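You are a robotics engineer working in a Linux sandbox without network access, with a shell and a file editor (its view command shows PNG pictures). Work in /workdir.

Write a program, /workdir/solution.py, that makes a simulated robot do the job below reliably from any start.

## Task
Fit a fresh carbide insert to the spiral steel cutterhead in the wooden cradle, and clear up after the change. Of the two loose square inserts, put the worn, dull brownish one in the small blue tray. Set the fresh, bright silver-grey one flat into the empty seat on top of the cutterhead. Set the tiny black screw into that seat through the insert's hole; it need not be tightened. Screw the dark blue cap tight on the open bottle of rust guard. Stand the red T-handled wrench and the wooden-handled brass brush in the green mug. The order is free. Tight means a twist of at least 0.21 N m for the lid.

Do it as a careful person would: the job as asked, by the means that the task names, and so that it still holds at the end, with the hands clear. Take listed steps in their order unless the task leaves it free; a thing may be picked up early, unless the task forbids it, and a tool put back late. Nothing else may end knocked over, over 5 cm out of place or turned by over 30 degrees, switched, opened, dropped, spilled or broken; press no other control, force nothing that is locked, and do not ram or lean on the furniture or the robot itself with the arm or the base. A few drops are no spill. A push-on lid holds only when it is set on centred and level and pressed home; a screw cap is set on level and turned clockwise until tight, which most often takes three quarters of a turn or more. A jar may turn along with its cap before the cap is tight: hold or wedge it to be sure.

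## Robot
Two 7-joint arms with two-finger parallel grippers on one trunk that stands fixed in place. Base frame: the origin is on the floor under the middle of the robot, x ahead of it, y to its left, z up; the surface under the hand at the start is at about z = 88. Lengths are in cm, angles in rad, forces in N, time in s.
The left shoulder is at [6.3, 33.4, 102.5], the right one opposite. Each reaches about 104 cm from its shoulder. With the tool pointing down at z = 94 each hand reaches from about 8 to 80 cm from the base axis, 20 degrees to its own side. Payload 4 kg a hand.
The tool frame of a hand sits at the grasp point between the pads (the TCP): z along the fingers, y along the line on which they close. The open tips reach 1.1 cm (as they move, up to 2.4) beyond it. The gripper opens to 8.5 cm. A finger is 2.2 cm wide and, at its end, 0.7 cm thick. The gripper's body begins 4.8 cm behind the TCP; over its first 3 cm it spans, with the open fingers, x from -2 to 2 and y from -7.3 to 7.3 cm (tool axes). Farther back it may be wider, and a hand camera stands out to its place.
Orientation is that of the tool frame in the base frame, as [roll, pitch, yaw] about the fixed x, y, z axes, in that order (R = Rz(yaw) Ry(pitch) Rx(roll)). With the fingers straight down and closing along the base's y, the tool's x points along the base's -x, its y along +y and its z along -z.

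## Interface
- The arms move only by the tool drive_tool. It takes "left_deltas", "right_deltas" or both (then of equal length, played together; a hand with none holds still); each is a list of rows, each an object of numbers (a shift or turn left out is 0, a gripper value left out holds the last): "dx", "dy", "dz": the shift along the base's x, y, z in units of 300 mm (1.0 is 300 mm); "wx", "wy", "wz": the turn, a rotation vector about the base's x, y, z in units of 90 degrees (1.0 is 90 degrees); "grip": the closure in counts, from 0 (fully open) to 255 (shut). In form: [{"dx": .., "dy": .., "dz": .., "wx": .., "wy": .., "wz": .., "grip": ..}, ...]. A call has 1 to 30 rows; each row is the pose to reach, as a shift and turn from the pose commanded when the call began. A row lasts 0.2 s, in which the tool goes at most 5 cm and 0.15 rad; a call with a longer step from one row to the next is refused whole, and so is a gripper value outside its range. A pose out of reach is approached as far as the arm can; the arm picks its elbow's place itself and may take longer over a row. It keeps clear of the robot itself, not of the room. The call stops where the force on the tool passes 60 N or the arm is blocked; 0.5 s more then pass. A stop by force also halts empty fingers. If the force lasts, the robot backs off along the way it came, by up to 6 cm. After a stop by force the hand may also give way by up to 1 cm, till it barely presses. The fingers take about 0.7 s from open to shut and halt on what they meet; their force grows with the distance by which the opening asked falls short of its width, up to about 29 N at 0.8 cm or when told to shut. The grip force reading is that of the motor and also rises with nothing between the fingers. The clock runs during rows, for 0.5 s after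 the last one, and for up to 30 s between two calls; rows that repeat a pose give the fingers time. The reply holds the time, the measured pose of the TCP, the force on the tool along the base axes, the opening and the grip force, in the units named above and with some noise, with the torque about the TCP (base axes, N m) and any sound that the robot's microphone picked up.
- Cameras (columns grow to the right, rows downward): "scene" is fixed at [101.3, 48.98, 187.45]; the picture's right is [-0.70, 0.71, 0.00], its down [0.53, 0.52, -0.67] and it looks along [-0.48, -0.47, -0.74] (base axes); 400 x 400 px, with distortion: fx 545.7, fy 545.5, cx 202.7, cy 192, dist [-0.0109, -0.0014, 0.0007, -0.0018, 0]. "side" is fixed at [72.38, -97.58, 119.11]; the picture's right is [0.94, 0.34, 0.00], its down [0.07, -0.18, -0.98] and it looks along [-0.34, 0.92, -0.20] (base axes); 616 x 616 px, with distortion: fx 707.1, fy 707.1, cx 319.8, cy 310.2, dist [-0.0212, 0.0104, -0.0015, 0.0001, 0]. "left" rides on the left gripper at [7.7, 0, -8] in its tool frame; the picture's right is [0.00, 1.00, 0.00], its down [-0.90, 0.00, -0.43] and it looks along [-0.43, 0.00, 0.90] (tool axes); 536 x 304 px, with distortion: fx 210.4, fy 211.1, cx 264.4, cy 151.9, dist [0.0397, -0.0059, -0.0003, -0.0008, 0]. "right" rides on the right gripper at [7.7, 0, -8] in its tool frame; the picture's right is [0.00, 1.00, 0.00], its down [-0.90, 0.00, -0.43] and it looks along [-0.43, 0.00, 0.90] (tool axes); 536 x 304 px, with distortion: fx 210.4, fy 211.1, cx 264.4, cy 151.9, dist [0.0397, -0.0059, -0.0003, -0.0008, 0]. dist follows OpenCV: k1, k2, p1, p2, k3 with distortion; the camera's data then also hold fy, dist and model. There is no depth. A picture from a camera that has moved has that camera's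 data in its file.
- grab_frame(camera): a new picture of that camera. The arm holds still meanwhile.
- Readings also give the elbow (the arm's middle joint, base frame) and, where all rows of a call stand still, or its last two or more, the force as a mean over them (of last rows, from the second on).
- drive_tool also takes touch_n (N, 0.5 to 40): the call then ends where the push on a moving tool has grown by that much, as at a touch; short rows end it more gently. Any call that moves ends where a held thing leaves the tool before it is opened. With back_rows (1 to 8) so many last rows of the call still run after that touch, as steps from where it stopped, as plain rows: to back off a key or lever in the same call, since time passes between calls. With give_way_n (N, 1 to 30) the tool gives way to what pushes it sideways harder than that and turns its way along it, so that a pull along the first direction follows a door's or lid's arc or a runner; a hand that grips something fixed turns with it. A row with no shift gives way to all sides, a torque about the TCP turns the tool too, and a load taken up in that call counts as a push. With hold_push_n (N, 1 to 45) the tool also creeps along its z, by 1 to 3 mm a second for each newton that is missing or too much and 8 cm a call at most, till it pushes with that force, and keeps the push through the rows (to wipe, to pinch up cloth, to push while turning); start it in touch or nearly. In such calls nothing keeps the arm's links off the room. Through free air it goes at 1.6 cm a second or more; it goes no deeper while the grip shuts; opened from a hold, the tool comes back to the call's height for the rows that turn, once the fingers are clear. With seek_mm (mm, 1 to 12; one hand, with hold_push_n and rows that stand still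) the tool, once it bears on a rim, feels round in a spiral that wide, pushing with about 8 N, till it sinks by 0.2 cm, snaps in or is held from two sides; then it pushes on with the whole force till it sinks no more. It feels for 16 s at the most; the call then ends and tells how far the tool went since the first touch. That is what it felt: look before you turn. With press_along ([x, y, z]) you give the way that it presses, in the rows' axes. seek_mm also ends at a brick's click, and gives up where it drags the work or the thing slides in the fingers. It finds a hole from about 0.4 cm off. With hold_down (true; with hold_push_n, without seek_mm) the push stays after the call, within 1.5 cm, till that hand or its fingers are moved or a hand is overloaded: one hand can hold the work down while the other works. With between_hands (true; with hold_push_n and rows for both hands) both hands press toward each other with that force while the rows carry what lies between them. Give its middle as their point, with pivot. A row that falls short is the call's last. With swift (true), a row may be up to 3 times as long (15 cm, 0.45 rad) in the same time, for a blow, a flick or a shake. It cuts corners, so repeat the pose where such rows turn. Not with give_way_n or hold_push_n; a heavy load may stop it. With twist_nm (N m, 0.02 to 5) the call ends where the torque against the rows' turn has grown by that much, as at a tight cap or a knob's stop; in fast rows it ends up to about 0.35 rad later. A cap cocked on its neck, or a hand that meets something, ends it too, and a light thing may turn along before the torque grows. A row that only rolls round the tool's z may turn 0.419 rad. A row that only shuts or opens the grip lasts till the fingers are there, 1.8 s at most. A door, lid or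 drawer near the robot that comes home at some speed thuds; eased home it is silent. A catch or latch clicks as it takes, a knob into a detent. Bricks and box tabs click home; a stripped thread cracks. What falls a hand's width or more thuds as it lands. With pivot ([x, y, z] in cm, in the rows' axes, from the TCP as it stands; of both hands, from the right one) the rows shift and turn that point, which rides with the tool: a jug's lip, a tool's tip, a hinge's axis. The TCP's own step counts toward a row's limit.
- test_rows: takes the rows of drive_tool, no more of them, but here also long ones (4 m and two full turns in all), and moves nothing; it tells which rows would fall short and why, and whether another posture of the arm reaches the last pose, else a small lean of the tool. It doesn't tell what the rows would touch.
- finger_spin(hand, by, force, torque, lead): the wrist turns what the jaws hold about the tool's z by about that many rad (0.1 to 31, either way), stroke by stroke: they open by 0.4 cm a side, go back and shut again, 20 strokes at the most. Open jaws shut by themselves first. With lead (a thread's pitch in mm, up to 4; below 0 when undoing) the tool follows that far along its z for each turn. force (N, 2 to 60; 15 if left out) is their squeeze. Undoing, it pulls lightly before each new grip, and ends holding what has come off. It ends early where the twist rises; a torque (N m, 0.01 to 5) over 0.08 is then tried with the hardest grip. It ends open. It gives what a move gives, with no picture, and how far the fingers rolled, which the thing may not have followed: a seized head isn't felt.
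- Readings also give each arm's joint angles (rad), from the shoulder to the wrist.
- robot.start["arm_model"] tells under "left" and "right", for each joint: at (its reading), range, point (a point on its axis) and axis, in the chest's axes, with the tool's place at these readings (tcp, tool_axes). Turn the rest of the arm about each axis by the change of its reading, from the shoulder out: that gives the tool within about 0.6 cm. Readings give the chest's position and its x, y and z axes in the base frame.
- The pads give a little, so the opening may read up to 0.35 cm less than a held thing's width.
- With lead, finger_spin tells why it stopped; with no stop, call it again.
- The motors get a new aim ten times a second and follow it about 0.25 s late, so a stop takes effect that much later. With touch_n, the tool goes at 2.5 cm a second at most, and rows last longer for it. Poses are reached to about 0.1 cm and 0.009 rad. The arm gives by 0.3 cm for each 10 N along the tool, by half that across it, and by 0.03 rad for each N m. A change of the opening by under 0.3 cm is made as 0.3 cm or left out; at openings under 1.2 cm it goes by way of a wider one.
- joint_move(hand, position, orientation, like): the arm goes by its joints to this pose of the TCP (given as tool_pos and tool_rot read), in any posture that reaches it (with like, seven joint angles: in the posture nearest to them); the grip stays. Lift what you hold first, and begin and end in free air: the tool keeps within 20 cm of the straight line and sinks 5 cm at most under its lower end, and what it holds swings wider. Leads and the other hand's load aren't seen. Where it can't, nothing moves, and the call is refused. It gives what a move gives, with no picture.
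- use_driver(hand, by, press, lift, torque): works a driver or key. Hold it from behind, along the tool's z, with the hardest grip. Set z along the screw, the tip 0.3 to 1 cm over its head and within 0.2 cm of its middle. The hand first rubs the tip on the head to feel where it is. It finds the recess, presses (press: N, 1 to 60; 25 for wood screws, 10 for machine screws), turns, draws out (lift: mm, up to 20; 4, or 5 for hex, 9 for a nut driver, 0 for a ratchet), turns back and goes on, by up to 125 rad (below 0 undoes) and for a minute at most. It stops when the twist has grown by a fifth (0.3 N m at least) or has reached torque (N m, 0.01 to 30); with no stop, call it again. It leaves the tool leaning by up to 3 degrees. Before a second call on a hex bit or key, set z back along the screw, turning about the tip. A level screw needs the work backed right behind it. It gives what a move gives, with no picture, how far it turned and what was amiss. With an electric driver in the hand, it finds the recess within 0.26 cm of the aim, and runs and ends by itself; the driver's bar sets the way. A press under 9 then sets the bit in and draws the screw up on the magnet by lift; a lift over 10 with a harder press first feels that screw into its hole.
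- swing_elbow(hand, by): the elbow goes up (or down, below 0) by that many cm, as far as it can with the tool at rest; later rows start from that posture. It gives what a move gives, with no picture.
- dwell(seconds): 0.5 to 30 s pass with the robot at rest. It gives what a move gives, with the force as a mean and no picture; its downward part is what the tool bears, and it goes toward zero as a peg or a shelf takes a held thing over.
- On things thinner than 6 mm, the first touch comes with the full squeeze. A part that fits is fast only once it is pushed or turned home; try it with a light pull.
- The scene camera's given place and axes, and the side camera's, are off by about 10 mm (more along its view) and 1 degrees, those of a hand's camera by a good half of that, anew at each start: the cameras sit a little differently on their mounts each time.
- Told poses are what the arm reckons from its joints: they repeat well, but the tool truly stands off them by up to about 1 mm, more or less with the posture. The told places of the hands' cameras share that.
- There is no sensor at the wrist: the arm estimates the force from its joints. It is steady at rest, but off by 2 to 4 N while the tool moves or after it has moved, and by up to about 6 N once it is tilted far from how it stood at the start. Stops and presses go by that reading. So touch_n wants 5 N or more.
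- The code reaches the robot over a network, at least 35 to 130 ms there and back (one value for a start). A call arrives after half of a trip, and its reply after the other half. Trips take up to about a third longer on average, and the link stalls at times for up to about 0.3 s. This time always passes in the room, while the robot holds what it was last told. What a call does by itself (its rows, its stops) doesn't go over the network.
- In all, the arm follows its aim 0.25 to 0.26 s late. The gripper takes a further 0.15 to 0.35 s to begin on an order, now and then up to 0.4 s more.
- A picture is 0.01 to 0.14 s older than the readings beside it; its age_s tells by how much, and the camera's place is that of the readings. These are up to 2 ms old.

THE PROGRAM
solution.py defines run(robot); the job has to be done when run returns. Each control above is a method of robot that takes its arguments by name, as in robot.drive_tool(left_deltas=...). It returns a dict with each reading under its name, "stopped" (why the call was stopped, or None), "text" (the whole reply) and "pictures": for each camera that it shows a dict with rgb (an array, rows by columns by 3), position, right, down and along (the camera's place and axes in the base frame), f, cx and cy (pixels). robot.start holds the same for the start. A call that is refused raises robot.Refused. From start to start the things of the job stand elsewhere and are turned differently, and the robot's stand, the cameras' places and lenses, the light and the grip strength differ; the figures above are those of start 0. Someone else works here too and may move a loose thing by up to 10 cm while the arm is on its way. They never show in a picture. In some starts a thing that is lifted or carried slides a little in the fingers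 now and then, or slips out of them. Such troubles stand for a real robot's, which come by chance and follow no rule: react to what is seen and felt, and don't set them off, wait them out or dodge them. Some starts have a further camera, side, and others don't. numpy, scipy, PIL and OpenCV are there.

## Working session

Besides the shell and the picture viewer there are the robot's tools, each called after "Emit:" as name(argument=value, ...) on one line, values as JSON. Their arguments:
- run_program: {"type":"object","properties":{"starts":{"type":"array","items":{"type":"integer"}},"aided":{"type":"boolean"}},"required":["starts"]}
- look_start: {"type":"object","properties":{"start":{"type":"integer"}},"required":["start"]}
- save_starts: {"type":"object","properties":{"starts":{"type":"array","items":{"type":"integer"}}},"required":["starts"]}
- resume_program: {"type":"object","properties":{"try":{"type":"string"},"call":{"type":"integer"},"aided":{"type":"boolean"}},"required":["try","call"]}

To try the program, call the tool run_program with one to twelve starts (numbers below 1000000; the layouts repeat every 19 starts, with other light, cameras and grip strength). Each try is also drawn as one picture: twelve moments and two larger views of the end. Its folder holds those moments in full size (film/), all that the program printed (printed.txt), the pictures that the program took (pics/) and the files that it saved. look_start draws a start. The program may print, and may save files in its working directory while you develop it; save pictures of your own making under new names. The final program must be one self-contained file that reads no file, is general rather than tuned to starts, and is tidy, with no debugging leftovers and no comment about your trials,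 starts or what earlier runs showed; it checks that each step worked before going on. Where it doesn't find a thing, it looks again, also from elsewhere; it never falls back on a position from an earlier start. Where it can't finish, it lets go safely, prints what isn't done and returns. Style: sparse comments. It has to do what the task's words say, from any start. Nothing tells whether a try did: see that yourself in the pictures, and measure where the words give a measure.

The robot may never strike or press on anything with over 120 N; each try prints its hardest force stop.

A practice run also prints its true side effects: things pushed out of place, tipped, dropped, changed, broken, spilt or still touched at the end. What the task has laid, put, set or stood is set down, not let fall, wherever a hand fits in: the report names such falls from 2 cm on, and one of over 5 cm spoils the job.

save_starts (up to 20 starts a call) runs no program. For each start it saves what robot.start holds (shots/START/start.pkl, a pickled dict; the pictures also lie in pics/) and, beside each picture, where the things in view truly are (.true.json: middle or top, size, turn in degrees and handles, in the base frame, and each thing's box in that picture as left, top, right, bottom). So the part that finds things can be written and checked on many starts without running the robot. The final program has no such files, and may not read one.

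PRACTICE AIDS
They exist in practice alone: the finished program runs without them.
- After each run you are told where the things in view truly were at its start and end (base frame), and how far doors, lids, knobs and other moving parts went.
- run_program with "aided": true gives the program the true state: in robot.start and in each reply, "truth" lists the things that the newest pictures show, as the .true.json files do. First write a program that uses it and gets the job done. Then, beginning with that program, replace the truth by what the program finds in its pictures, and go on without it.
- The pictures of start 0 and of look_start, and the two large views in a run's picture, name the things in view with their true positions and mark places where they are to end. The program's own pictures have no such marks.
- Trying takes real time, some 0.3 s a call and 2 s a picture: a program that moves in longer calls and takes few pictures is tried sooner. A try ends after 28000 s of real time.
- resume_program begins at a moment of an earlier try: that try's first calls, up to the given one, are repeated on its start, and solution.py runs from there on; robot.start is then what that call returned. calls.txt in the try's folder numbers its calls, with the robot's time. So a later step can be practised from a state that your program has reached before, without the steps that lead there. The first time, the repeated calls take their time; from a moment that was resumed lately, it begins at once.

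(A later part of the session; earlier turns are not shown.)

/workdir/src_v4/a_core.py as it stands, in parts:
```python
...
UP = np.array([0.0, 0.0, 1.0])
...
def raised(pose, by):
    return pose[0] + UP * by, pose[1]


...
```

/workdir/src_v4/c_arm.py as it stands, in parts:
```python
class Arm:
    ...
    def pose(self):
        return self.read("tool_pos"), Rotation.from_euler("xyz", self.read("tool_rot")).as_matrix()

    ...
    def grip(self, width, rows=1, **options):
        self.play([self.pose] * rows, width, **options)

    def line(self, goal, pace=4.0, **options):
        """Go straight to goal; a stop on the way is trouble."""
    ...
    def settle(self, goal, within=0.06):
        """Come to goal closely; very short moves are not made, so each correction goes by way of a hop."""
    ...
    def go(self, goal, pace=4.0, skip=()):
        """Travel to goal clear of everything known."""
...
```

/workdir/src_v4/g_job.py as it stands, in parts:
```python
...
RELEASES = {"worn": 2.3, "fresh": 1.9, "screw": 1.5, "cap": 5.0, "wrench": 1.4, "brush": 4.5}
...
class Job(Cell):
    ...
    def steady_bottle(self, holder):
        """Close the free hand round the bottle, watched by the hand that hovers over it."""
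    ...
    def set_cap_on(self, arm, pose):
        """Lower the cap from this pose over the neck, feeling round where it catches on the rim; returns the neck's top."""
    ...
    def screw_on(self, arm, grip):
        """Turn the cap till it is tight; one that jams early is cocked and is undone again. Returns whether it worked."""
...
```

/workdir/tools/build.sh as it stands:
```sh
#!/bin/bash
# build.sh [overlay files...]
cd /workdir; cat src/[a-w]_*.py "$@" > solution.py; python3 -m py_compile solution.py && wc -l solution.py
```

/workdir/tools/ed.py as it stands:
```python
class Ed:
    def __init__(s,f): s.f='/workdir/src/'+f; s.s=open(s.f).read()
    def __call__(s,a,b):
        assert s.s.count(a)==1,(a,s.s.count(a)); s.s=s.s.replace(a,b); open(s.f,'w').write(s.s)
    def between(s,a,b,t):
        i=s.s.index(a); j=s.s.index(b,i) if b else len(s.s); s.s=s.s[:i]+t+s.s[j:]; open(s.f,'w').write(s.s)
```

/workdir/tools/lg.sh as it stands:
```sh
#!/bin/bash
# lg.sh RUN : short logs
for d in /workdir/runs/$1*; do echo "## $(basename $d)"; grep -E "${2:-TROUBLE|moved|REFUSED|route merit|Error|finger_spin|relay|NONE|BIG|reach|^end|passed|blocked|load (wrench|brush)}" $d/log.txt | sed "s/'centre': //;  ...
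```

```bash
cd /workdir; sed -n '/step screw/,/step wrench/p' runs/046_start47/log.txt | cut -c1-220 | head -50; tools/lg.sh 046 'TROUBLE|REFUSED|finger_spin|relay|NONE|reach|^end|passed|blocked|confirm|standing'
```

```text
== step screw #141 t 291.4
  inspect [ 36.18 -16.31  88.77] score 0.95 pitch 0.0 yaw 0.0 {} cpu 0.99
  sight screw v38 score 0.88 at [ 36.1 -16.4] yaw 0
  sight screw v39 score 0.88 at [ 36.2 -16.3] yaw 0
  plan screw left 1.55 True [ 36.2 -16.3  90.4] yaw -23 lean 0 cpu 1.43
    squeeze 0.9 0.99 0.0 90.67
    squeeze 0.88 0.95 5.2 90.67
  squeezed left #160 t 332.6 [ 36.21 -16.32  90.67] F [ 2.4 -0.5  0.1] open 0.95 5.2
  load screw v40 share 0.9 [-0.07  0.03  1.9 ] pitch -0.0  open 0.95 4.3
  took left #162 t 334.6 [ 36.18 -16.31  93.34] F [ 0.9 -0.6  0.6] open 0.95 4.3
  sight seat v41 score 0.99 at [52.9  6.9] yaw -17
  load screw v42 share 0.89 [-0.05 -0.02  1.9 ] pitch -0.0  open 0.95 4.4
  sight seat v43 score 0.97 at [52.9  6.9] yaw -17
   # 172 drive_tool 349.2 ['stopped in row 10 (left hand): touch']
  feel True left #172 t 349.2 [52.88  6.94 97.84] F [ 2.6 -0.1  2.5] open 0.92 4.4
   # 175 finger_spin 374.0 ['fingers rolled: 6.283', 'strokes: 3']
    squeeze 0.9 0.95 2.2 97.9
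  squeezed left #177 t 376.9 [52.85  6.94 97.9 ] F [ 2.2  1.3 -0.9] open 0.95 2.2
   # 179 drive_tool 383.6 ['left hand out of reach, approached as far as the arm can: row 21 (row 21: joint 6, 7 at its end (1 is at the shoulder); short by 0.2 cm and 0.122 rad)']
   # 181 drive_tool 385.7 ['left hand out of reach, approached as far as the arm can: row 2 (row 2: joint 6, 7 at its end (1 is at the shoulder); short by 1.3 cm and 0.0 rad)']
  route merit left -99.0 [ 52.5   6.9 100.7] yaw 109 lean 1 -> [ 26.4  55.8 111.2] yaw -90 lean 25
   # 183 drive_tool 388.2 ['left hand out of reach, approached as far as the arm can: row 1 (row 1: joint 6, 7 at its end (1 is at the shoulder); short by 1.3 cm and 0.0 rad)']
  reset left [-0.23  0.21 -0.04  0.99  0.01  1.94 -0.  ]
  locate screw 12 NONE cpu 1.64
  locate screw 12 NONE cpu 1.52
  TROUBLE in find the screw is nowhere to be seen
== step wrench #242 t 493.6
## 046_start44
   # 58 finger_spin 153.2 [fingers rolled: 4.241, strokes: 3, tight]
  confirm cap v18 share 0.82 off [-0.04  0.04]
  confirm worn v23 share 1.0 off [0.   0.02]
  confirm fresh v30 share 0.89 off [ 0.01 -0.03] seat off [ 0.36 -0.07] {}
  confirm fresh v31 share 1.0 off [0.08 0.01] seat off [0.08 0.01] {}
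   # 150 finger_spin 344.2 [fingers rolled: 6.283, strokes: 5]
  confirm screw v41 share 0.78 off [ 0.03 -0.03] seat off [ 0.03 -0.03] {}
  standing wrench 1.0 foot [-3.1  0.  -8.6] lean 29.71
  standing brush 0.99 foot [ 1.55  2.68 -8.6 ] lean 18.21
end # 208 t 468.6 cpu 30.26 views 56
## 046_start45
   # 58 finger_spin 159.8 [fingers rolled: 4.538, strokes: 4, tight]
  confirm cap v18 share 0.82 off [ 0.08 -0.08]
  confirm worn v23 share 0.96 off [-0.01 -0.03]
  confirm fresh v30 share 0.95 off [0.   0.02] seat off [ 0.24 -0.06] {}
  confirm fresh v31 share 0.92 off [ 0.   -0.04] seat off [ 0.   -0.04] {}
   # 152 finger_spin 350.4 [fingers rolled: 6.283, strokes: 6]
  confirm screw v41 share 0.71 off [-0.04 -0.06] seat off [-0.04 -0.06] {}
  relay [ 48.   -15.    88.97] 180.0 cpu 1.69
  standing wrench 1.0 foot [ 1.88  0.68 -8.6 ] lean 24.77
  standing brush 1.0 foot [-0.35  1.97 -8.6 ] lean 4.21
end # 223 t 501.3 cpu 32.33 views 58
## 046_start46
   # 59 finger_spin 154.1 [fingers rolled: 4.59, strokes: 3, tight]
  confirm cap v18 share 0.82 off [ 0.02 -0.  ]
  confirm worn v24 share 1.0 off [ 0.   -0.04]
  confirm fresh v31 share 0.73 off [-0.21  0.07] seat off [0.01 0.04] {}
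  confirm fresh v32 share 0.81 off [0.02 0.02] seat off [0.02 0.02] {}
   # 153 finger_spin 317.6 [fingers rolled: 6.283, strokes: 3]
  confirm screw v42 share 0.92 off [-0.02  0.04] seat off [-0.02  0.04] {}
  standing wrench 1.0 foot [-2.91  1.06 -8.6 ] lean 29.98
  standing brush 1.0 foot [ 0.4  -0.69 -8.6 ] lean 3.75
end # 209 t 438.6 cpu 28.15 views 57
## 046_start47
   # 58 finger_spin 169.6 [fingers rolled: 4.538, strokes: 4, tight]
  confirm cap v18 share 0.57 off [0.12 0.01]
  relay [ 30.   -24.    88.25] 347.63 cpu 0.3
  confirm worn v26 share 1.0 off [-0.05 -0.01]
  confirm fresh v33 share 0.98 off [ 0.01 -0.  ] seat off [ 0.23 -0.12] {}
  confirm fresh v34 share 0.95 off [0.01 0.03] seat off [0.01 0.03] {}
   # 175 finger_spin 374.0 [fingers rolled: 6.283, strokes: 3]
   # 179 drive_tool 383.6 [left hand out of reach, approached as far as the arm can: row 21 (row 21: joint 6, 7 at its end (1 is at the shoulder); sho
   # 181 drive_tool 385.7 [left hand out of reach, approached as far as the arm can: row 2 (row 2: joint 6, 7 at its end (1 is at the shoulder); short
   # 183 drive_tool 388.2 [left hand out of reach, approached as far as the arm can: row 1 (row 1: joint 6, 7 at its end (1 is at the shoulder); short
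  locate screw 12 NONE cpu 1.64
  locate screw 12 NONE cpu 1.52
  TROUBLE in find the screw is nowhere to be seen
  relay [ 66.   -15.    88.97] 270.0 cpu 1.69
  standing wrench 1.0 foot [-1.53 -1.29 -8.6 ] lean 25.77
  standing brush 0.97 foot [ 1.88 -0.68 -8.6 ] lean 3.31
end # 308 t 627.4 cpu 35.46 views 84
## 046_start48
   # 60 finger_spin 174.5 [fingers rolled: 4.276, strokes: 4, tight]
  confirm cap v18 share 0.82 off [ 0.06 -0.21]
  confirm worn v23 share 1.0 off [0.04 0.02]
  confirm fresh v30 share 0.86 off [-0.01 -0.04] seat off [ 0.26 -0.09] {}
  confirm fresh v31 share 1.0 off [ 0.03 -0.02] seat off [ 0.03 -0.02] {}
   # 153 finger_spin 357.9 [fingers rolled: 6.283, strokes: 4]
  confirm screw v41 share 0.84 off [-0.01  0.02] seat off [-0.01  0.02] {}
  standing wrench 1.0 foot [-1.88 -0.68 -8.6 ] lean 22.7
  standing brush 1.0 foot [ 0.54 -3.05 -8.6 ] lean 5.8
end # 233 t 512.8 cpu 33.34 views 64
## 046_start49
   # 58 finger_spin 154.5 [fingers rolled: 4.573, strokes: 4, tight]
  confirm cap v18 share 0.8 off [ 0.12 -0.14]
  confirm worn v23 share 1.0 off [-0.05 -0.01]
  confirm fresh v30 share 0.92 off [0. 0.] seat off [ 0.21 -0.12] {}
  confirm fresh v31 share 1.0 off [-0.04 -0.05] seat off [-0.04 -0.05] {}
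   # 148 finger_spin 324.9 [fingers rolled: 6.283, strokes: 4]
  confirm screw v41 share 0.75 off [-0.06 -0.02] seat off [-0.06 -0.02] {}
  standing wrench 0.98 foot [ 0.35 -1.97 -8.6 ] lean 25.77
  standing brush 0.99 foot [ 0.75  0.27 -8.6 ] lean 3.29
end # 203 t 436.6 cpu 30.1 views 56
```

```bash
cd /workdir/tools; cat > e4.py <<'E'
from ed import *
R=Ed('g_job.py')
R('''            arm.line(raised(pose, 2.0), 0.7)
            if arm.squeeze < 0.6:
                arm.grip(RELEASES["screw"])
''','''            arm.line(raised(arm.pose, 1.2), 0.7)
            if arm.squeeze < 0.6:
                arm.grip(RELEASES["screw"])
                arm.go(raised(pose, 2.0))
''')
R('''    def screw_on(self, arm, grip):''','''    def screw_on(self, arm, neck):''')
R('''            arm.settle(grip, 0.1)
        return False''','''            arm.settle((neck + UP * 1.65, arm.pose[1]), 0.1)
        return False''')
R('''        hold, pose = self.steady_bottle(arm.other), arm.pose
        neck = self.set_cap_on(arm, pose)
        tight = self.screw_on(arm, (neck + UP * 1.65, pose[1]))''','''        hold = self.steady_bottle(arm.other)
        neck = self.set_cap_on(arm, arm.pose)
        tight = self.screw_on(arm, neck)''')
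E
python e4.py; cd ..; sed -n '/step brush/,$p' runs/046_start48/log.txt | cut -c1-200 | head -24; ls runs/046_start45 runs/046_start45/film; cat runs/046_start45/printed.txt; ls runs/046_start45/pics | tail -4
```

```text
== step brush #182 t 413.1
  sight brush v49 score 0.88 at [56.   1.8] yaw 93
  sight brush v50 score 0.88 at [56.   2.1] yaw 93
  plan brush left 0.35 True [55.7 15.2 91. ] yaw -83 lean 39 cpu 1.36
  feel False left #190 t 432.9 [55.77 15.26 91.07] F [-0.1  1.2  1. ] open 2.28 0.1
  took left #193 t 436.9 [55.9  16.11 93.73] F [-0.6  0.7 -1.3] open 1.2 28.3
   # 194 drive_tool 438.7 ['stopped in row 5 (left hand): the held thing left the tool; the commanded pose is now the measured one']
  locate brush 3 score 0.87 at [57.   6.6] yaw 99 cpu 2.18
== step brush #203 t 453.1
  sight brush v54 score 0.87 at [57.1  6.6] yaw 99
  sight brush v55 score 0.87 at [57.1  6.5] yaw 99
  plan brush left 0.27 True [55.7 19.  91. ] yaw -78 lean 29 cpu 1.0
  feel False left #209 t 466.8 [55.66 18.93 91.15] F [0.1 0.  0.4] open 2.28 0.0
  took left #212 t 470.9 [55.83 19.71 93.91] F [-0.3  0.4 -1.3] open 1.2 28.0
  sight mug v56 score 0.98 at [25.3 41.6] yaw -6
  load brush v58 share 0.69 [9.69 0.01 8.14] pitch -29.58  open 1.2 27.7
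  sight mug v59 score 0.96 at [25.3 41.6] yaw -6
  load brush v61 share 0.69 [9.8  0.01 8.51] pitch -31.46  open 1.2 27.8
  feel False left #224 t 491.0 [ 25.3   37.82 103.61] F [0.9 0.4 2.2] open 1.2 28.2
   # 226 drive_tool 496.4 ['stopped in row 18 (left hand): touch']
  feel True left #226 t 496.4 [ 25.35  37.68 101.36] F [1.  0.9 3. ] open 1.2 28.0
  standing brush 1.0 foot [ 0.54 -3.05 -8.6 ] lean 5.8
   result brush {}
end # 233 t 512.8 cpu 33.34 views 64
runs/046_start45:
calls.txt
film
film.png
log.txt
pics
printed.txt
solution.py
views.pkl

runs/046_start45/film:
00_0s.png
01_25s.png
02_45s.png
03_64s.png
04_107s.png
05_127s.png
06_193s.png
07_234s.png
08_283s.png
09_369s.png
10_445s.png
11_501s.png
all done
252_right.json
252_right.png
253_left.json
253_left.png
```

View /workdir/runs/046_start45/film.png

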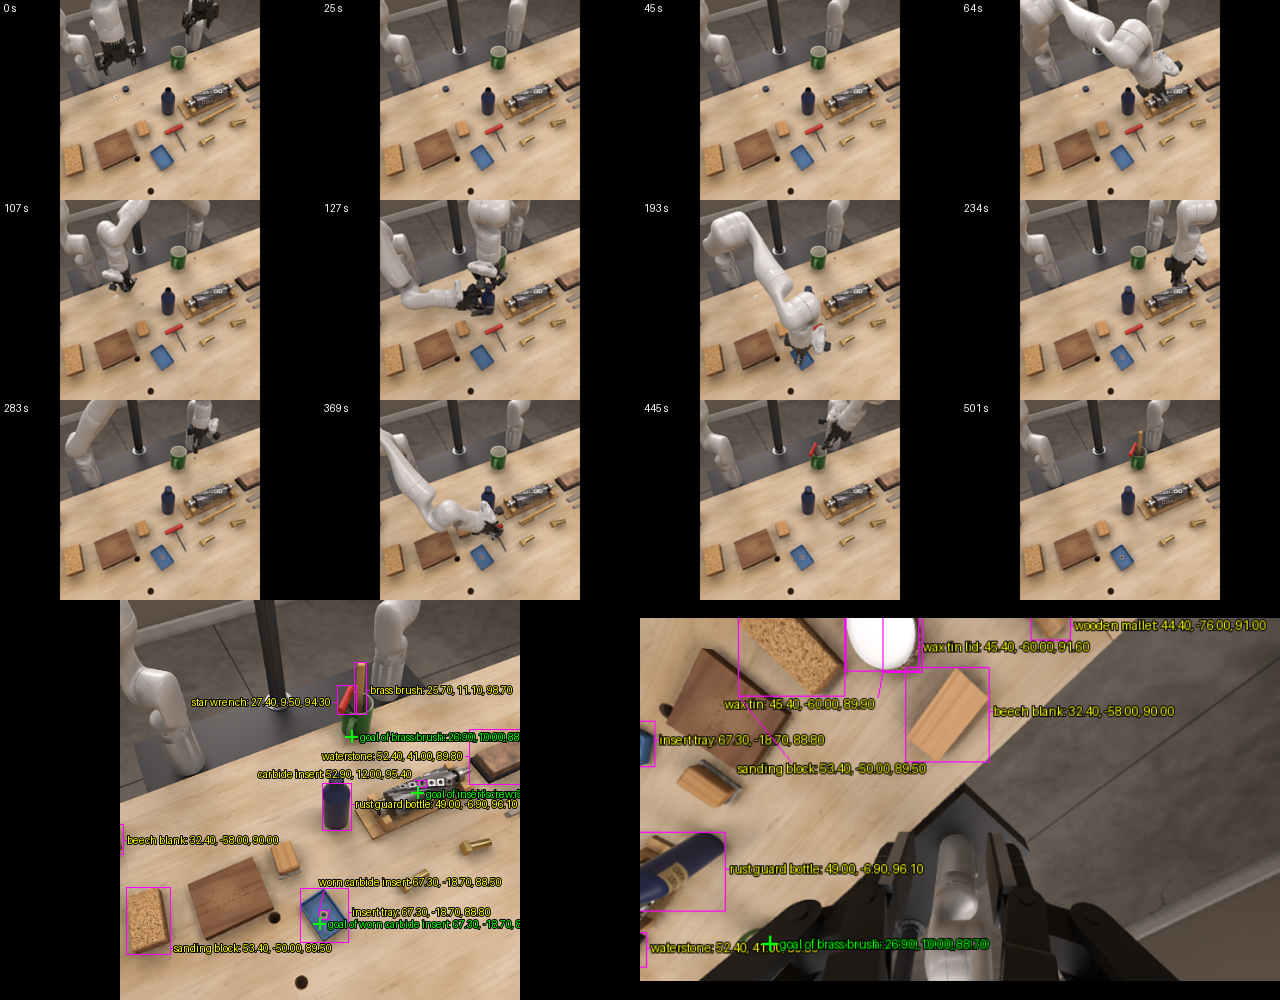

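```bash
cd /workdir; tools/build.sh src/x_dev.py
```

```text
1849 solution.py
```

Emit:
run_program(starts=[50,51,52,53,54,55,56,57])

```text
start 50: the program ran to its end; ended at 478 s after 213 calls; force stops 0; side effects: none; picture: runs/047_start50/film.png
truly, at the start (base frame, cm): worn carbide insert middle [26.7, -10.4, 88.1], turned 45.0 degrees; insert tray middle [43.4, -29.2, 88.8], turned -123.0 degrees; carbide insert middle [50.5, -8.4, 88.1], turned 64.0 degrees; top insert seat top [52.9, 12.0, 95.2], turned -108.0 degrees; insert screw middle [42.9, -14.9, 88.4], turned 164.0 degrees; rust guard bottle middle [41.9, -41.7, 96.1], turned 177.0 degrees; star wrench middle [78.1, -21.3, 88.9], turned -91.0 degrees; mug top [30.1, 26.3, 88.7], turned 41.0 degrees; brass brush middle [61.1, 11.9, 88.9], turned -87.0 degrees; helical cutterhead middle [52.9, 13.0, 92.3], turned -90.0 degrees; mug middle [31.5, 27.5, 92.7], turned 41.0 degrees; cutterhead cradle middle [52.9, 12.0, 90.3], turned -90.0 degrees; lid middle [30.0, -20.0, 88.8], turned -90.0 degrees; polishing block middle [53.4, -21.0, 89.6], turned -5.0 degrees; walnut panel middle [55.9, -34.0, 88.9], turned -90.0 degrees; sanding block middle [53.4, -50.0, 89.5], turned -5.0 degrees
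truly, at the end (base frame, cm): worn carbide insert middle [43.4, -29.2, 88.5], turned -33.0 degrees; insert tray middle [43.4, -29.2, 88.8], turned -123.0 degrees; carbide insert middle [52.9, 12.0, 95.4], turned -18.0 degrees; top insert seat top [52.9, 12.0, 95.2], turned -108.0 degrees; insert screw middle [52.9, 12.0, 95.5], turned 150.0 degrees; rust guard bottle middle [41.9, -41.7, 96.1], turned 178.0 degrees; star wrench middle [29.8, 27.0, 94.6], turned 119.0 degrees; mug top [30.1, 26.3, 88.7], turned 41.0 degrees; brass brush middle [30.9, 25.6, 98.7], turned 135.0 degrees; lid middle [41.9, -41.7, 103.8], turned 90.0 degrees; beech blank middle [32.4, -58.0, 90.0], turned -85.0 degrees; wax tin lid middle [45.4, -60.0, 91.6], turned -90.0 degrees; wax tin middle [45.4, -60.0, 89.9], turned -90.0 degrees; pine board middle [41.5, 79.0, 89.4], turned -90.0 degrees; sanding block middle [53.4, -50.0, 89.5], turned -5.0 degrees; wooden mallet middle [44.4, -76.0, 91.0], turned 2.0 degrees
all done

start 51: the program ran to its end; ended at 550 s after 249 calls; force stops 0; side effects: none; picture: runs/047_start51/film.png
truly, at the start (base frame, cm): worn carbide insert middle [31.6, -6.3, 88.1], turned 89.0 degrees; insert tray middle [71.2, -30.9, 88.8], turned -45.0 degrees; carbide insert middle [29.1, -11.7, 88.1], turned 82.0 degrees; top insert seat top [52.9, 7.0, 95.2], turned -108.0 degrees; insert screw middle [41.4, 11.0, 88.4], turned -79.0 degrees; rust guard bottle middle [27.0, -35.4, 96.1], turned -160.0 degrees; star wrench middle [83.0, -13.6, 88.9], turned 180.0 degrees; mug top [33.3, 28.5, 88.7], turned 17.0 degrees; brass brush middle [61.1, 6.9, 88.9], turned -87.0 degrees; helical cutterhead middle [52.9, 8.0,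 92.3], turned -90.0 degrees; cutterhead cradle middle [52.9, 7.0, 90.3], turned -90.0 degrees; lid middle [30.0, -25.0, 88.8], turned -90.0 degrees; mug middle [35.0, 29.0, 92.7], turned 17.0 degrees; polishing block middle [53.4, -26.0, 89.6], turned -5.0 degrees; bench dog middle [68.4, 11.9, 89.1], turned -10.0 degrees; waterstone middle [52.4, 36.0, 89.8], turned -90.0 degrees
truly, at the end (base frame, cm): worn carbide insert middle [71.2, -30.9, 88.5], turned 44.0 degrees; insert tray middle [71.2, -30.9, 88.8], turned -45.0 degrees; carbide insert middle [53.0, 7.0, 95.4], turned 163.0 degrees; top insert seat top [52.9, 7.0, 95.2], turned -108.0 degrees; insert screw middle [52.9, 7.0, 95.5], turned 160.0 degrees; rust guard bottle middle [26.9, -35.4, 96.1], turned -160.0 degrees; star wrench middle [34.0, 28.4, 94.3], turned -16.0 degrees; mug top [33.3, 28.5, 88.7], turned 17.0 degrees; brass brush middle [31.8, 29.1, 98.7], turned 152.0 degrees; lid middle [26.9, -35.4, 103.9], turned 1.0 degrees; beech blank middle [32.4, -63.0, 90.0], turned -85.0 degrees; wax tin lid middle [45.4, -65.0, 91.6], turned -90.0 degrees; wax tin middle [45.4, -65.0, 89.9], turned -90.0 degrees; pine board middle [41.5, 74.0, 89.4], turned -90.0 degrees; sanding block middle [53.4, -55.0, 89.5], turned -5.0 degrees; mug middle [35.0, 29.0, 92.7], turned 17.0 degrees
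all done

start 52: the program ran to its end; ended at 476 s after 209 calls; force stops 0; side effects: none; picture: runs/047_start52/film.png
truly, at the start (base frame, cm): worn carbide insert middle [33.8, -7.9, 88.1], turned 175.0 degrees; insert tray middle [50.5, -13.9, 88.8], turned -169.0 degrees; carbide insert middle [35.0, -37.5, 88.1], turned 43.0 degrees; top insert seat top [52.9, 7.0, 95.2], turned -108.0 degrees; insert screw middle [31.8, -8.9, 88.4], turned -147.0 degrees; rust guard bottle middle [36.3, -48.8, 96.1], turned -80.0 degrees; star wrench middle [70.7, -23.6, 88.9], turned 22.0 degrees; mug top [36.8, 25.6, 88.7], turned -172.0 degrees; brass brush middle [61.1, 6.9, 88.9], turned -87.0 degrees; helical cutterhead middle [52.9, 8.0, 92.3], turned -90.0 degrees; lid middle [30.0, -25.0, 88.8], turned -90.0 degrees; cutterhead cradle middle [52.9, 7.0, 90.3], turned -90.0 degrees; polishing block middle [53.4, -26.0, 89.6], turned -5.0 degrees; mug middle [35.0, 25.3, 92.7], turned -172.0 degrees; walnut panel middle [55.9, -39.0, 88.9], turned -90.0 degrees; bench dog middle [69.2, -4.1, 89.1], turned 5.0 degrees
truly, at the end (base frame, cm): worn carbide insert middle [50.4, -13.9, 88.5], turned -169.0 degrees; insert tray middle [50.5, -13.9, 88.8], turned -169.0 degrees; carbide insert middle [53.0, 7.0, 95.4], turned -108.0 degrees; top insert seat top [52.9, 7.0, 95.2], turned -108.0 degrees; insert screw middle [52.9, 7.0, 95.5], turned -87.0 degrees; rust guard bottle middle [36.1, -48.8, 96.1], turned -81.0 degrees; star wrench middle [36.1, 26.2, 94.3], turned 135.0 degrees; mug top [36.8, 25.6, 88.7], turned -172.0 degrees; brass brush middle [37.6, 24.3, 98.7], turned 10.0 degrees; lid middle [36.1, -48.8, 103.9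], turned -134.0 degrees; beech blank middle [32.4, -63.0, 90.0], turned -85.0 degrees; wax tin lid middle [45.4, -65.0, 91.6], turned -90.0 degrees; wax tin middle [45.4, -65.0, 89.9], turned -90.0 degrees; pine board middle [41.4, 74.0, 89.4], turned -90.0 degrees; sanding block middle [53.4, -55.0, 89.5], turned -5.0 degrees; low-angle block plane middle [58.4, 63.6, 90.6], turned -86.0 degrees
all done

start 53: the program ran to its end; ended at 499 s after 227 calls; force stops 0; side effects: none; picture: runs/047_start53/film.png
truly, at the start (base frame, cm): worn carbide insert middle [44.0, 1.8, 88.1], turned 38.0 degrees; insert tray middle [31.3, -8.2, 88.8], turned 159.0 degrees; carbide insert middle [41.7, 3.5, 88.1], turned 45.0 degrees; top insert seat top [52.9, 12.0, 95.2], turned -108.0 degrees; insert screw middle [40.4, -10.0, 88.4], turned 128.0 degrees; rust guard bottle middle [39.4, -42.6, 96.1], turned -51.0 degrees; star wrench middle [69.3, -19.4, 88.9], turned 65.0 degrees; mug top [38.8, 43.9, 88.7], turned 127.0 degrees; brass brush middle [61.1, 11.9, 88.9], turned -87.0 degrees; helical cutterhead middle [52.9, 13.0, 92.3], turned -90.0 degrees; lid middle [30.0, -20.0, 88.8], turned -90.0 degrees; cutterhead cradle middle [52.9, 12.0, 90.3], turned -90.0 degrees; polishing block middle [53.4, -21.0, 89.6], turned -5.0 degrees; mug middle [37.7, 45.3, 92.7], turned 127.0 degrees; walnut panel middle [55.9, -34.0, 88.9], turned -90.0 degrees; bench dog middle [68.4, 17.0, 89.1], turned -10.0 degrees
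truly, at the end (base frame, cm): worn carbide insert middle [31.3, -8.2, 88.5], turned 23.0 degrees; insert tray middle [31.3, -8.2, 88.8], turned 159.0 degrees; carbide insert middle [52.9, 11.9, 95.4], turned 67.0 degrees; top insert seat top [52.9, 12.0, 95.2], turned -108.0 degrees; rust guard bottle middle [39.7, -42.8, 96.1], turned -51.0 degrees; star wrench middle [39.6, 44.3, 94.3], turned 29.0 degrees; mug top [38.8, 43.9, 88.7], turned 127.0 degrees; brass brush middle [36.6, 42.9, 98.6], turned 39.0 degrees; lid middle [39.7, -42.8, 103.9], turned -89.0 degrees; beech blank middle [32.4, -58.0, 90.0], turned -85.0 degrees; mug middle [37.7, 45.3, 92.7], turned 127.0 degrees; wax tin lid middle [45.4, -60.0, 91.6], turned -90.0 degrees; wax tin middle [45.4, -60.0, 89.9], turned -90.0 degrees; pine board middle [41.4, 79.0, 89.4], turned -90.0 degrees; sanding block middle [53.4, -50.0, 89.5], turned -5.0 degrees; wooden mallet middle [44.4, -76.0, 91.0], turned 2.0 degrees
all done

start 54: the program ran to its end; ended at 474 s after 224 calls; force stops 0; side effects: none; picture: runs/047_start54/film.png
truly, at the start (base frame, cm): worn carbide insert middle [26.6, -7.3, 88.1], turned -178.0 degrees; insert tray middle [43.6, -12.1, 88.8], turned 94.0 degrees; carbide insert middle [35.0, -19.6, 88.1], turned 84.0 degrees; top insert seat top [52.9, 7.0, 95.2], turned -108.0 degrees; insert screw middle [44.0, -1.4, 88.4], turned -109.0 degrees; rust guard bottle middle [25.0, -40.1, 96.1], turned 8.0 degrees; star wrench middle [64.2, -18.6, 88.9], turned -163.0 degrees; mug top [32.5, 25.1, 88.7], turned 33.0 degrees; brass brush middle [61.1, 6.9, 88.9], turned -87.0 degrees; helical cutterhead middle [52.9, 8.0, 92.3], turned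 -90.0 degrees; cutterhead cradle middle [52.9, 7.0, 90.3], turned -90.0 degrees; mug middle [34.0, 26.1, 92.7], turned 33.0 degrees; bench dog middle [68.4, 11.9, 89.1], turned -10.0 degrees; lid middle [30.0, -25.0, 88.8], turned -90.0 degrees; bench dog middle [69.2, -4.1, 89.1], turned 5.0 degrees; waterstone middle [52.4, 36.0, 89.8], turned -90.0 degrees
truly, at the end (base frame, cm): worn carbide insert middle [43.6, -12.1, 88.5], turned -131.0 degrees; insert tray middle [43.6, -12.1, 88.8], turned 94.0 degrees; carbide insert middle [52.9, 7.0, 95.4], turned 162.0 degrees; top insert seat top [52.9, 7.0, 95.2], turned -108.0 degrees; insert screw middle [52.9, 7.0, 95.5], turned -62.0 degrees; rust guard bottle middle [24.9, -40.1, 96.1], turned 8.0 degrees; star wrench middle [33.1, 24.8, 94.3], turned -31.0 degrees; mug top [32.5, 25.1, 88.7], turned 33.0 degrees; brass brush middle [31.8, 26.4, 98.7], turned 10.0 degrees; lid middle [24.9, -40.1, 103.9], turned 1.0 degrees; beech blank middle [32.4, -63.0, 90.0], turned -85.0 degrees; wax tin lid middle [45.4, -65.0, 91.6], turned -90.0 degrees; wax tin middle [45.4, -65.0, 89.9], turned -90.0 degrees; pine board middle [41.5, 74.0, 89.4], turned -90.0 degrees; sanding block middle [53.4, -55.0, 89.5], turned -5.0 degrees; low-angle block plane middle [58.4, 63.5, 90.6], turned -86.0 degrees
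the worn slipped out
all done

start 55: the program ran to its end; ended at 590 s after 254 calls; force stops 0; side effects: none; picture: runs/047_start55/film.png
truly, at the start (base frame, cm): worn carbide insert middle [39.5, 3.2, 88.1], turned 137.0 degrees; insert tray middle [48.6, -11.0, 88.8], turned 66.0 degrees; carbide insert middle [52.3, -31.6, 88.1], turned -131.0 degrees; top insert seat top [57.9, 12.0, 95.2], turned -108.0 degrees; insert screw middle [29.6, 13.8, 88.4], turned -162.0 degrees; rust guard bottle middle [39.6, -33.2, 96.1], turned -13.0 degrees; star wrench middle [78.6, -17.7, 88.9], turned 146.0 degrees; mug top [32.1, 26.1, 88.7], turned 99.0 degrees; brass brush middle [66.1, 11.9, 88.9], turned -87.0 degrees; lid middle [35.0, -20.0, 88.8], turned -90.0 degrees; mug middle [31.8, 27.9, 92.7], turned 99.0 degrees; helical cutterhead middle [57.9, 13.0, 92.3], turned -90.0 degrees; polishing block middle [58.4, -21.0, 89.6], turned -5.0 degrees; cutterhead cradle middle [57.9, 12.0, 90.3], turned -90.0 degrees; walnut panel middle [60.9, -34.0, 88.9], turned -90.0 degrees; beech blank middle [37.4, -58.0, 90.0], turned -85.0 degrees
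truly, at the end (base frame, cm): worn carbide insert middle [48.6, -11.1, 88.5], turned 66.0 degrees; insert tray middle [48.6, -11.0, 88.8], turned 66.0 degrees; carbide insert middle [57.9, 12.0, 95.4], turned 161.0 degrees; top insert seat top [57.9, 12.0, 95.2], turned -108.0 degrees; insert screw middle [57.9, 12.0, 95.5], turned 93.0 degrees; rust guard bottle middle [39.6, -33.2, 96.1], turned -13.0 degrees; star wrench middle [32.6, 25.8, 94.3], turned -31.0 degrees; mug top [32.1, 26.1, 88.7], turned 99.0 degrees; brass brush middle [31.1, 27.9, 98.7], turned -132.0 degrees; lid middle [39.6, -33.2, 103.9], turned 135.0 degrees; beech blank middle [37.4, -58.0, 90.0], turned -85.0 degrees; wax tin lid middle [50.4, -60.0, 91.6], turned -90.0 degrees; wax tin middle [50.4, -60.0, 89.9], turned -90.0 degrees; mug middle [31.8, 27.9, 92.7], turned 99.0 degrees; sanding block middle [58.4, -50.0, 89.5], turned -5.0 degrees
all done

start 56: the program ran to its end; ended at 517 s after 246 calls; force stops 0; side effects: none; picture: runs/047_start56/film.png
truly, at the start (base frame, cm): worn carbide insert middle [47.2, -24.6, 88.1], turned -91.0 degrees; insert tray middle [39.7, -7.9, 88.8], turned 86.0 degrees; carbide insert middle [27.6, -11.9, 88.1], turned 82.0 degrees; top insert seat top [52.9, 12.0, 95.2], turned -108.0 degrees; insert screw middle [25.4, 20.3, 88.4], turned 74.0 degrees; rust guard bottle middle [48.5, -8.8, 96.1], turned 70.0 degrees; star wrench middle [66.5, -15.2, 88.9], turned 85.0 degrees; mug top [33.7, 16.1, 88.7], turned -3.0 degrees; brass brush middle [61.1, 11.9, 88.9], turned -87.0 degrees; polishing block middle [53.4, -21.0, 89.6], turned -5.0 degrees; lid middle [30.0, -20.0, 88.8], turned -90.0 degrees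; mug middle [35.5, 16.0, 92.7], turned -3.0 degrees; walnut panel middle [55.9, -34.0, 88.9], turned -90.0 degrees; helical cutterhead middle [52.9, 13.0, 92.3], turned -90.0 degrees; cutterhead cradle middle [52.9, 12.0, 90.3], turned -90.0 degrees; sanding block middle [53.4, -50.0, 89.5], turned -5.0 degrees
truly, at the end (base frame, cm): worn carbide insert middle [39.7, -14.8, 88.5], turned -3.0 degrees; insert tray middle [39.6, -14.6, 88.8], turned 87.0 degrees; carbide insert middle [52.9, 12.0, 95.4], turned 162.0 degrees; top insert seat top [52.9, 12.0, 95.2], turned -108.0 degrees; insert screw middle [52.9, 12.0, 95.5], turned 148.0 degrees; rust guard bottle middle [48.4, -8.7, 96.1], turned 70.0 degrees; star wrench middle [34.2, 15.7, 94.3], turned -31.0 degrees; mug top [33.7, 16.1, 88.7], turned -3.0 degrees; brass brush middle [31.7, 17.3, 98.6], turned -15.0 degrees; beech blank middle [32.4, -58.0, 90.0], turned -85.0 degrees; wax tin lid middle [45.4, -60.0, 91.6], turned -90.0 degrees; wax tin middle [45.4, -60.0, 89.9], turned -90.0 degrees; pine board middle [41.5, 79.0, 89.4], turned -90.0 degrees; sanding block middle [53.4, -50.0, 89.5], turned -5.0 degrees; wooden mallet middle [44.4, -76.0, 91.0], turned 2.0 degrees; beeswax puck middle [56.4, -62.0, 89.1], turned -90.0 degrees
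the fresh slipped out
all done

start 57: the program ran to its end; ended at 475 s after 209 calls; force stops 0; side effects: none; picture: runs/047_start57/film.png
truly, at the start (base frame, cm): worn carbide insert middle [44.7, -28.6, 88.1], turned 27.0 degrees; insert tray middle [50.5, -13.4, 88.8], turned -170.0 degrees; carbide insert middle [44.2, -38.1, 88.1], turned 96.0 degrees; top insert seat top [52.9, 7.0, 95.2], turned -108.0 degrees; insert screw middle [46.1, -19.1, 88.4], turned 156.0 degrees; rust guard bottle middle [35.7, -49.0, 96.1], turned 50.0 degrees; star wrench middle [65.6, -16.4, 88.9], turned -129.0 degrees; mug top [33.8, 3.9, 88.7], turned 60.0 degrees; brass brush middle [61.1, 6.9, 88.9], turned -87.0 degrees; helical cutterhead middle [52.9, 8.0, 92.3], turned -90.0 degrees; mug middle [34.7, 5.5, 92.7], turned 60.0 degrees; sanding block middle [53.4, -55.0, 89.5], turned -5.0 degrees; wax tin lid middle [45.4, -65.0, 91.6], turned -90.0 degrees; cutterhead cradle middle [52.9, 7.0, 90.3], turned -90.0 degrees; beech blank middle [32.4, -63.0, 90.0], turned -85.0 degrees; walnut panel middle [55.9, -39.0, 88.9], turned -90.0 degrees
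truly, at the end (base frame, cm): worn carbide insert middle [50.5, -13.4, 88.5], turned 100.0 degrees; insert tray middle [50.5, -13.4, 88.8], turned -170.0 degrees; carbide insert middle [52.9, 7.0, 95.4], turned 161.0 degrees; top insert seat top [52.9, 7.0, 95.2], turned -108.0 degrees; insert screw middle [52.9, 7.0, 95.5], turned 161.0 degrees; rust guard bottle middle [35.7, -49.0, 96.1], turned 49.0 degrees; star wrench middle [33.9, 4.8, 94.3], turned 89.0 degrees; mug top [33.8, 3.9, 88.7], turned 60.0 degrees; brass brush middle [33.1, 2.6, 98.7], turned -26.0 degrees; lid middle [35.7, -49.0, 103.8], turned 44.0 degrees; beech blank middle [32.4, -63.0, 90.0], turned -85.0 degrees; wax tin lid middle [45.4, -65.0, 91.6], turned -90.0 degrees; wax tin middle [45.4, -65.0, 89.9], turned -90.0 degrees; pine board middle [41.5, 74.0, 89.4], turned -90.0 degrees; sanding block middle [53.4, -55.0, 89.5], turned -5.0 degrees; low-angle block plane middle [58.4, 63.5, 90.6], turned -86.0 degrees
all done
```

```bash
cd /workdir; grep -n -A7 "finger_spin" runs/047_start53/calls.txt | cut -c1-110 | head -24; head -c 600 runs/047_start53/pics/$(ls runs/047_start53/pics | grep json | tail -1); ls runs/047_start53/pics | grep png | tr '\n' ' '
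```

```text
59:59 172.7 s finger_spin
60-60 174.1 s drive_tool
61-61 175.6 s drive_tool
62-62 176.8 s drive_tool
63-63 179.1 s drive_tool
64-64 179.2 s grab_frame
65-65 181.3 s drive_tool
66-66 183.0 s drive_tool
--
156:156 343.1 s finger_spin
157-157 344.4 s drive_tool
158-158 346.2 s drive_tool
159-159 347.7 s drive_tool
160-160 348.9 s drive_tool
161-161 350.2 s drive_tool
162-162 356.2 s drive_tool
163-163 356.3 s grab_frame
{"position": [31.48, 50.68, 116.97], "right": [-0.7087, -0.7055, 0.0028], "down": [-0.6283, 0.6292, -0.4575], "along": [0.3209, -0.326, -0.8892], "f": 210.4, "cx": 264.4, "cy": 151.9, "fy": 211.1, "dist": [0.0397, -0.0059, -0.0003, -0.0008, 0], "model": "radial", "age_s": 0.039}000_left.png 000_right.png 000_scene.png 000_side.png 011_left.png 013_left.png 015_left.png 019_left.png 021_left.png 024_left.png 029_right.png 032_right.png 034_right.png 038_right.png 040_right.png 042_right.png 046_right.png 049_right.png 055_right.png 057_right.png 062_right.png 067_right.png 079_right.png 084_left.png 086_left.png 091_left.png 093_left.png 102_left.png 104_left.png 110_left.png 113_left.png 115_left.png 123_left.png 125_left.png 127_left.png 130_left.png 137_left.png 145_left.png 148_right.png 150_right.png 153_right.png 157_left.png 160_left.png 168_left.png 170_left.png 173_left.png 176_left.png 189_left.png 194_right.png 196_right.png 210_left.png 213_left.png 220_right.png 221_right.png 222_left.png 230_right.png 231_left.png 235_left.png 238_left.png 246_right.png 247_right.png 248_left.png 256_right.png 257_left.png 
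```

```bash
cd /workdir; cat > tools/verify.py <<'E'
import sys,glob,os,re,cv2,numpy as np
runs=[d for p in sys.argv[1:] for d in sorted(glob.glob(f'/workdir/runs/{p}*'),key=lambda d:(d.split('_')[0],int(d.split('start')[1])))]
tiles=[]
for d in runs:
    calls=[l.split()[-1] for l in open(d+'/calls.txt') if re.match(r'\d+ ',l)]
    pics=sorted((p for p in glob.glob(d+'/pics/*.png') if not os.path.basename(p).startswith('000')),key=lambda p:int(os.path.basename(p).split('_')[0]))
    spins=[i for i,c in enumerate(calls) if c=='finger_spin']
    after=lambda i:cv2.imread(pics[calls[:i].count('grab_frame')])
    first=[i for i in spins if 'grab_frame' not in calls[spins[0]:i]][-1]
    cap=cv2.resize(after(first)[20:220,164:364],(160,160),interpolation=cv2.INTER_AREA)
    screw=cv2.resize(after(spins[-1])[105:205,214:314],(160,160),interpolation=cv2.INTER_CUBIC)
    end=cv2.resize(cv2.imread(sorted(glob.glob(d+'/film/*.png'))[-1])[40:360,40:360],(320,320))
    t=np.hstack([np.vstack([cap,screw]),end]); cv2.putText(t,os.path.basename(d),(165,14),0,0.5,(0,255,255),1); tiles.append(t)
while len(tiles)%4: tiles.append(tiles[0]*0)
cv2.imwrite('/workdir/view/a.png',np.vstack([np.hstack(tiles[i:i+4]) for i in range(0,len(tiles),4)]))
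E
python tools/verify.py 046 047; tools/lg.sh 047 'TROUBLE|REFUSED|relay|NONE|reach|passed|blocked|left the tool|route merit' 130
```

```text
## 047_start50
   # 98 drive_tool 229.4 [stopped in row 4 (left hand): the held thing left the tool; the commanded pose is now the measured one]
## 047_start51
  locate worn 1 NONE cpu 0.21
  sight worn v19 NONE
  locate worn 1 NONE cpu 0.18
  sight worn v24 NONE
  relay [ 69.   -21.    88.97] 135.0 cpu 1.83
## 047_start52
## 047_start53
   # 80 drive_tool 204.3 [stopped in row 4 (left hand): the held thing left the tool; the commanded pose is now the measured one]
  relay [ 63.   -18.    88.97] 90.0 cpu 2.34
## 047_start54
  TROUBLE in take the worn slipped out
   # 111 drive_tool 240.3 [stopped in row 4 (left hand): the held thing left the tool; the commanded pose is now the measured one]
## 047_start55
  route merit left -0.08 [ 29.6  57.4 122. ] yaw 46 lean 0 -> [ 32.5 -26.1  99.5] yaw -45 lean 66
  route merit left -0.08 [ 29.6  57.4 122. ] yaw 46 lean 0 -> [ 32.5 -26.1  99.5] yaw -45 lean 66
  relay [ 42.   -24.    88.25] 319.23 cpu 0.35
  relay [ 69.   -21.    88.97] 90.0 cpu 2.06
  relay [48.   3.  88.9] 90.0 cpu 11.48
  route merit left -1.34 [ 29.7  57.4 122. ] yaw 46 lean 0 -> [ 23.4  26.3 117.9] yaw 180 lean 23
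  route merit left -2.48 [ 29.7  57.4 122. ] yaw 46 lean 0 -> [ 24.5  22.  117.9] yaw -150 lean 23
## 047_start56
  route merit left -0.13 [ 30.  -20.   93.6] yaw -45 lean 0 -> [ 48.5  -8.8 113.3] yaw -45 lean 0
   # 97 drive_tool 234.1 [stopped in row 4 (left hand): the held thing left the tool; the commanded pose is now the measured one]
  TROUBLE in take the fresh slipped out
  relay [ 63.   -18.    88.97] 90.0 cpu 2.2
## 047_start57
   # 74 drive_tool 216.0 [stopped in row 4 (right hand): the held thing left the tool; the commanded pose is now the measured one]
  route merit right -1.72 [ 29.7 -57.4 122. ] yaw -46 lean 0 -> [ 26.3   3.7 118.1] yaw 180 lean 23
```

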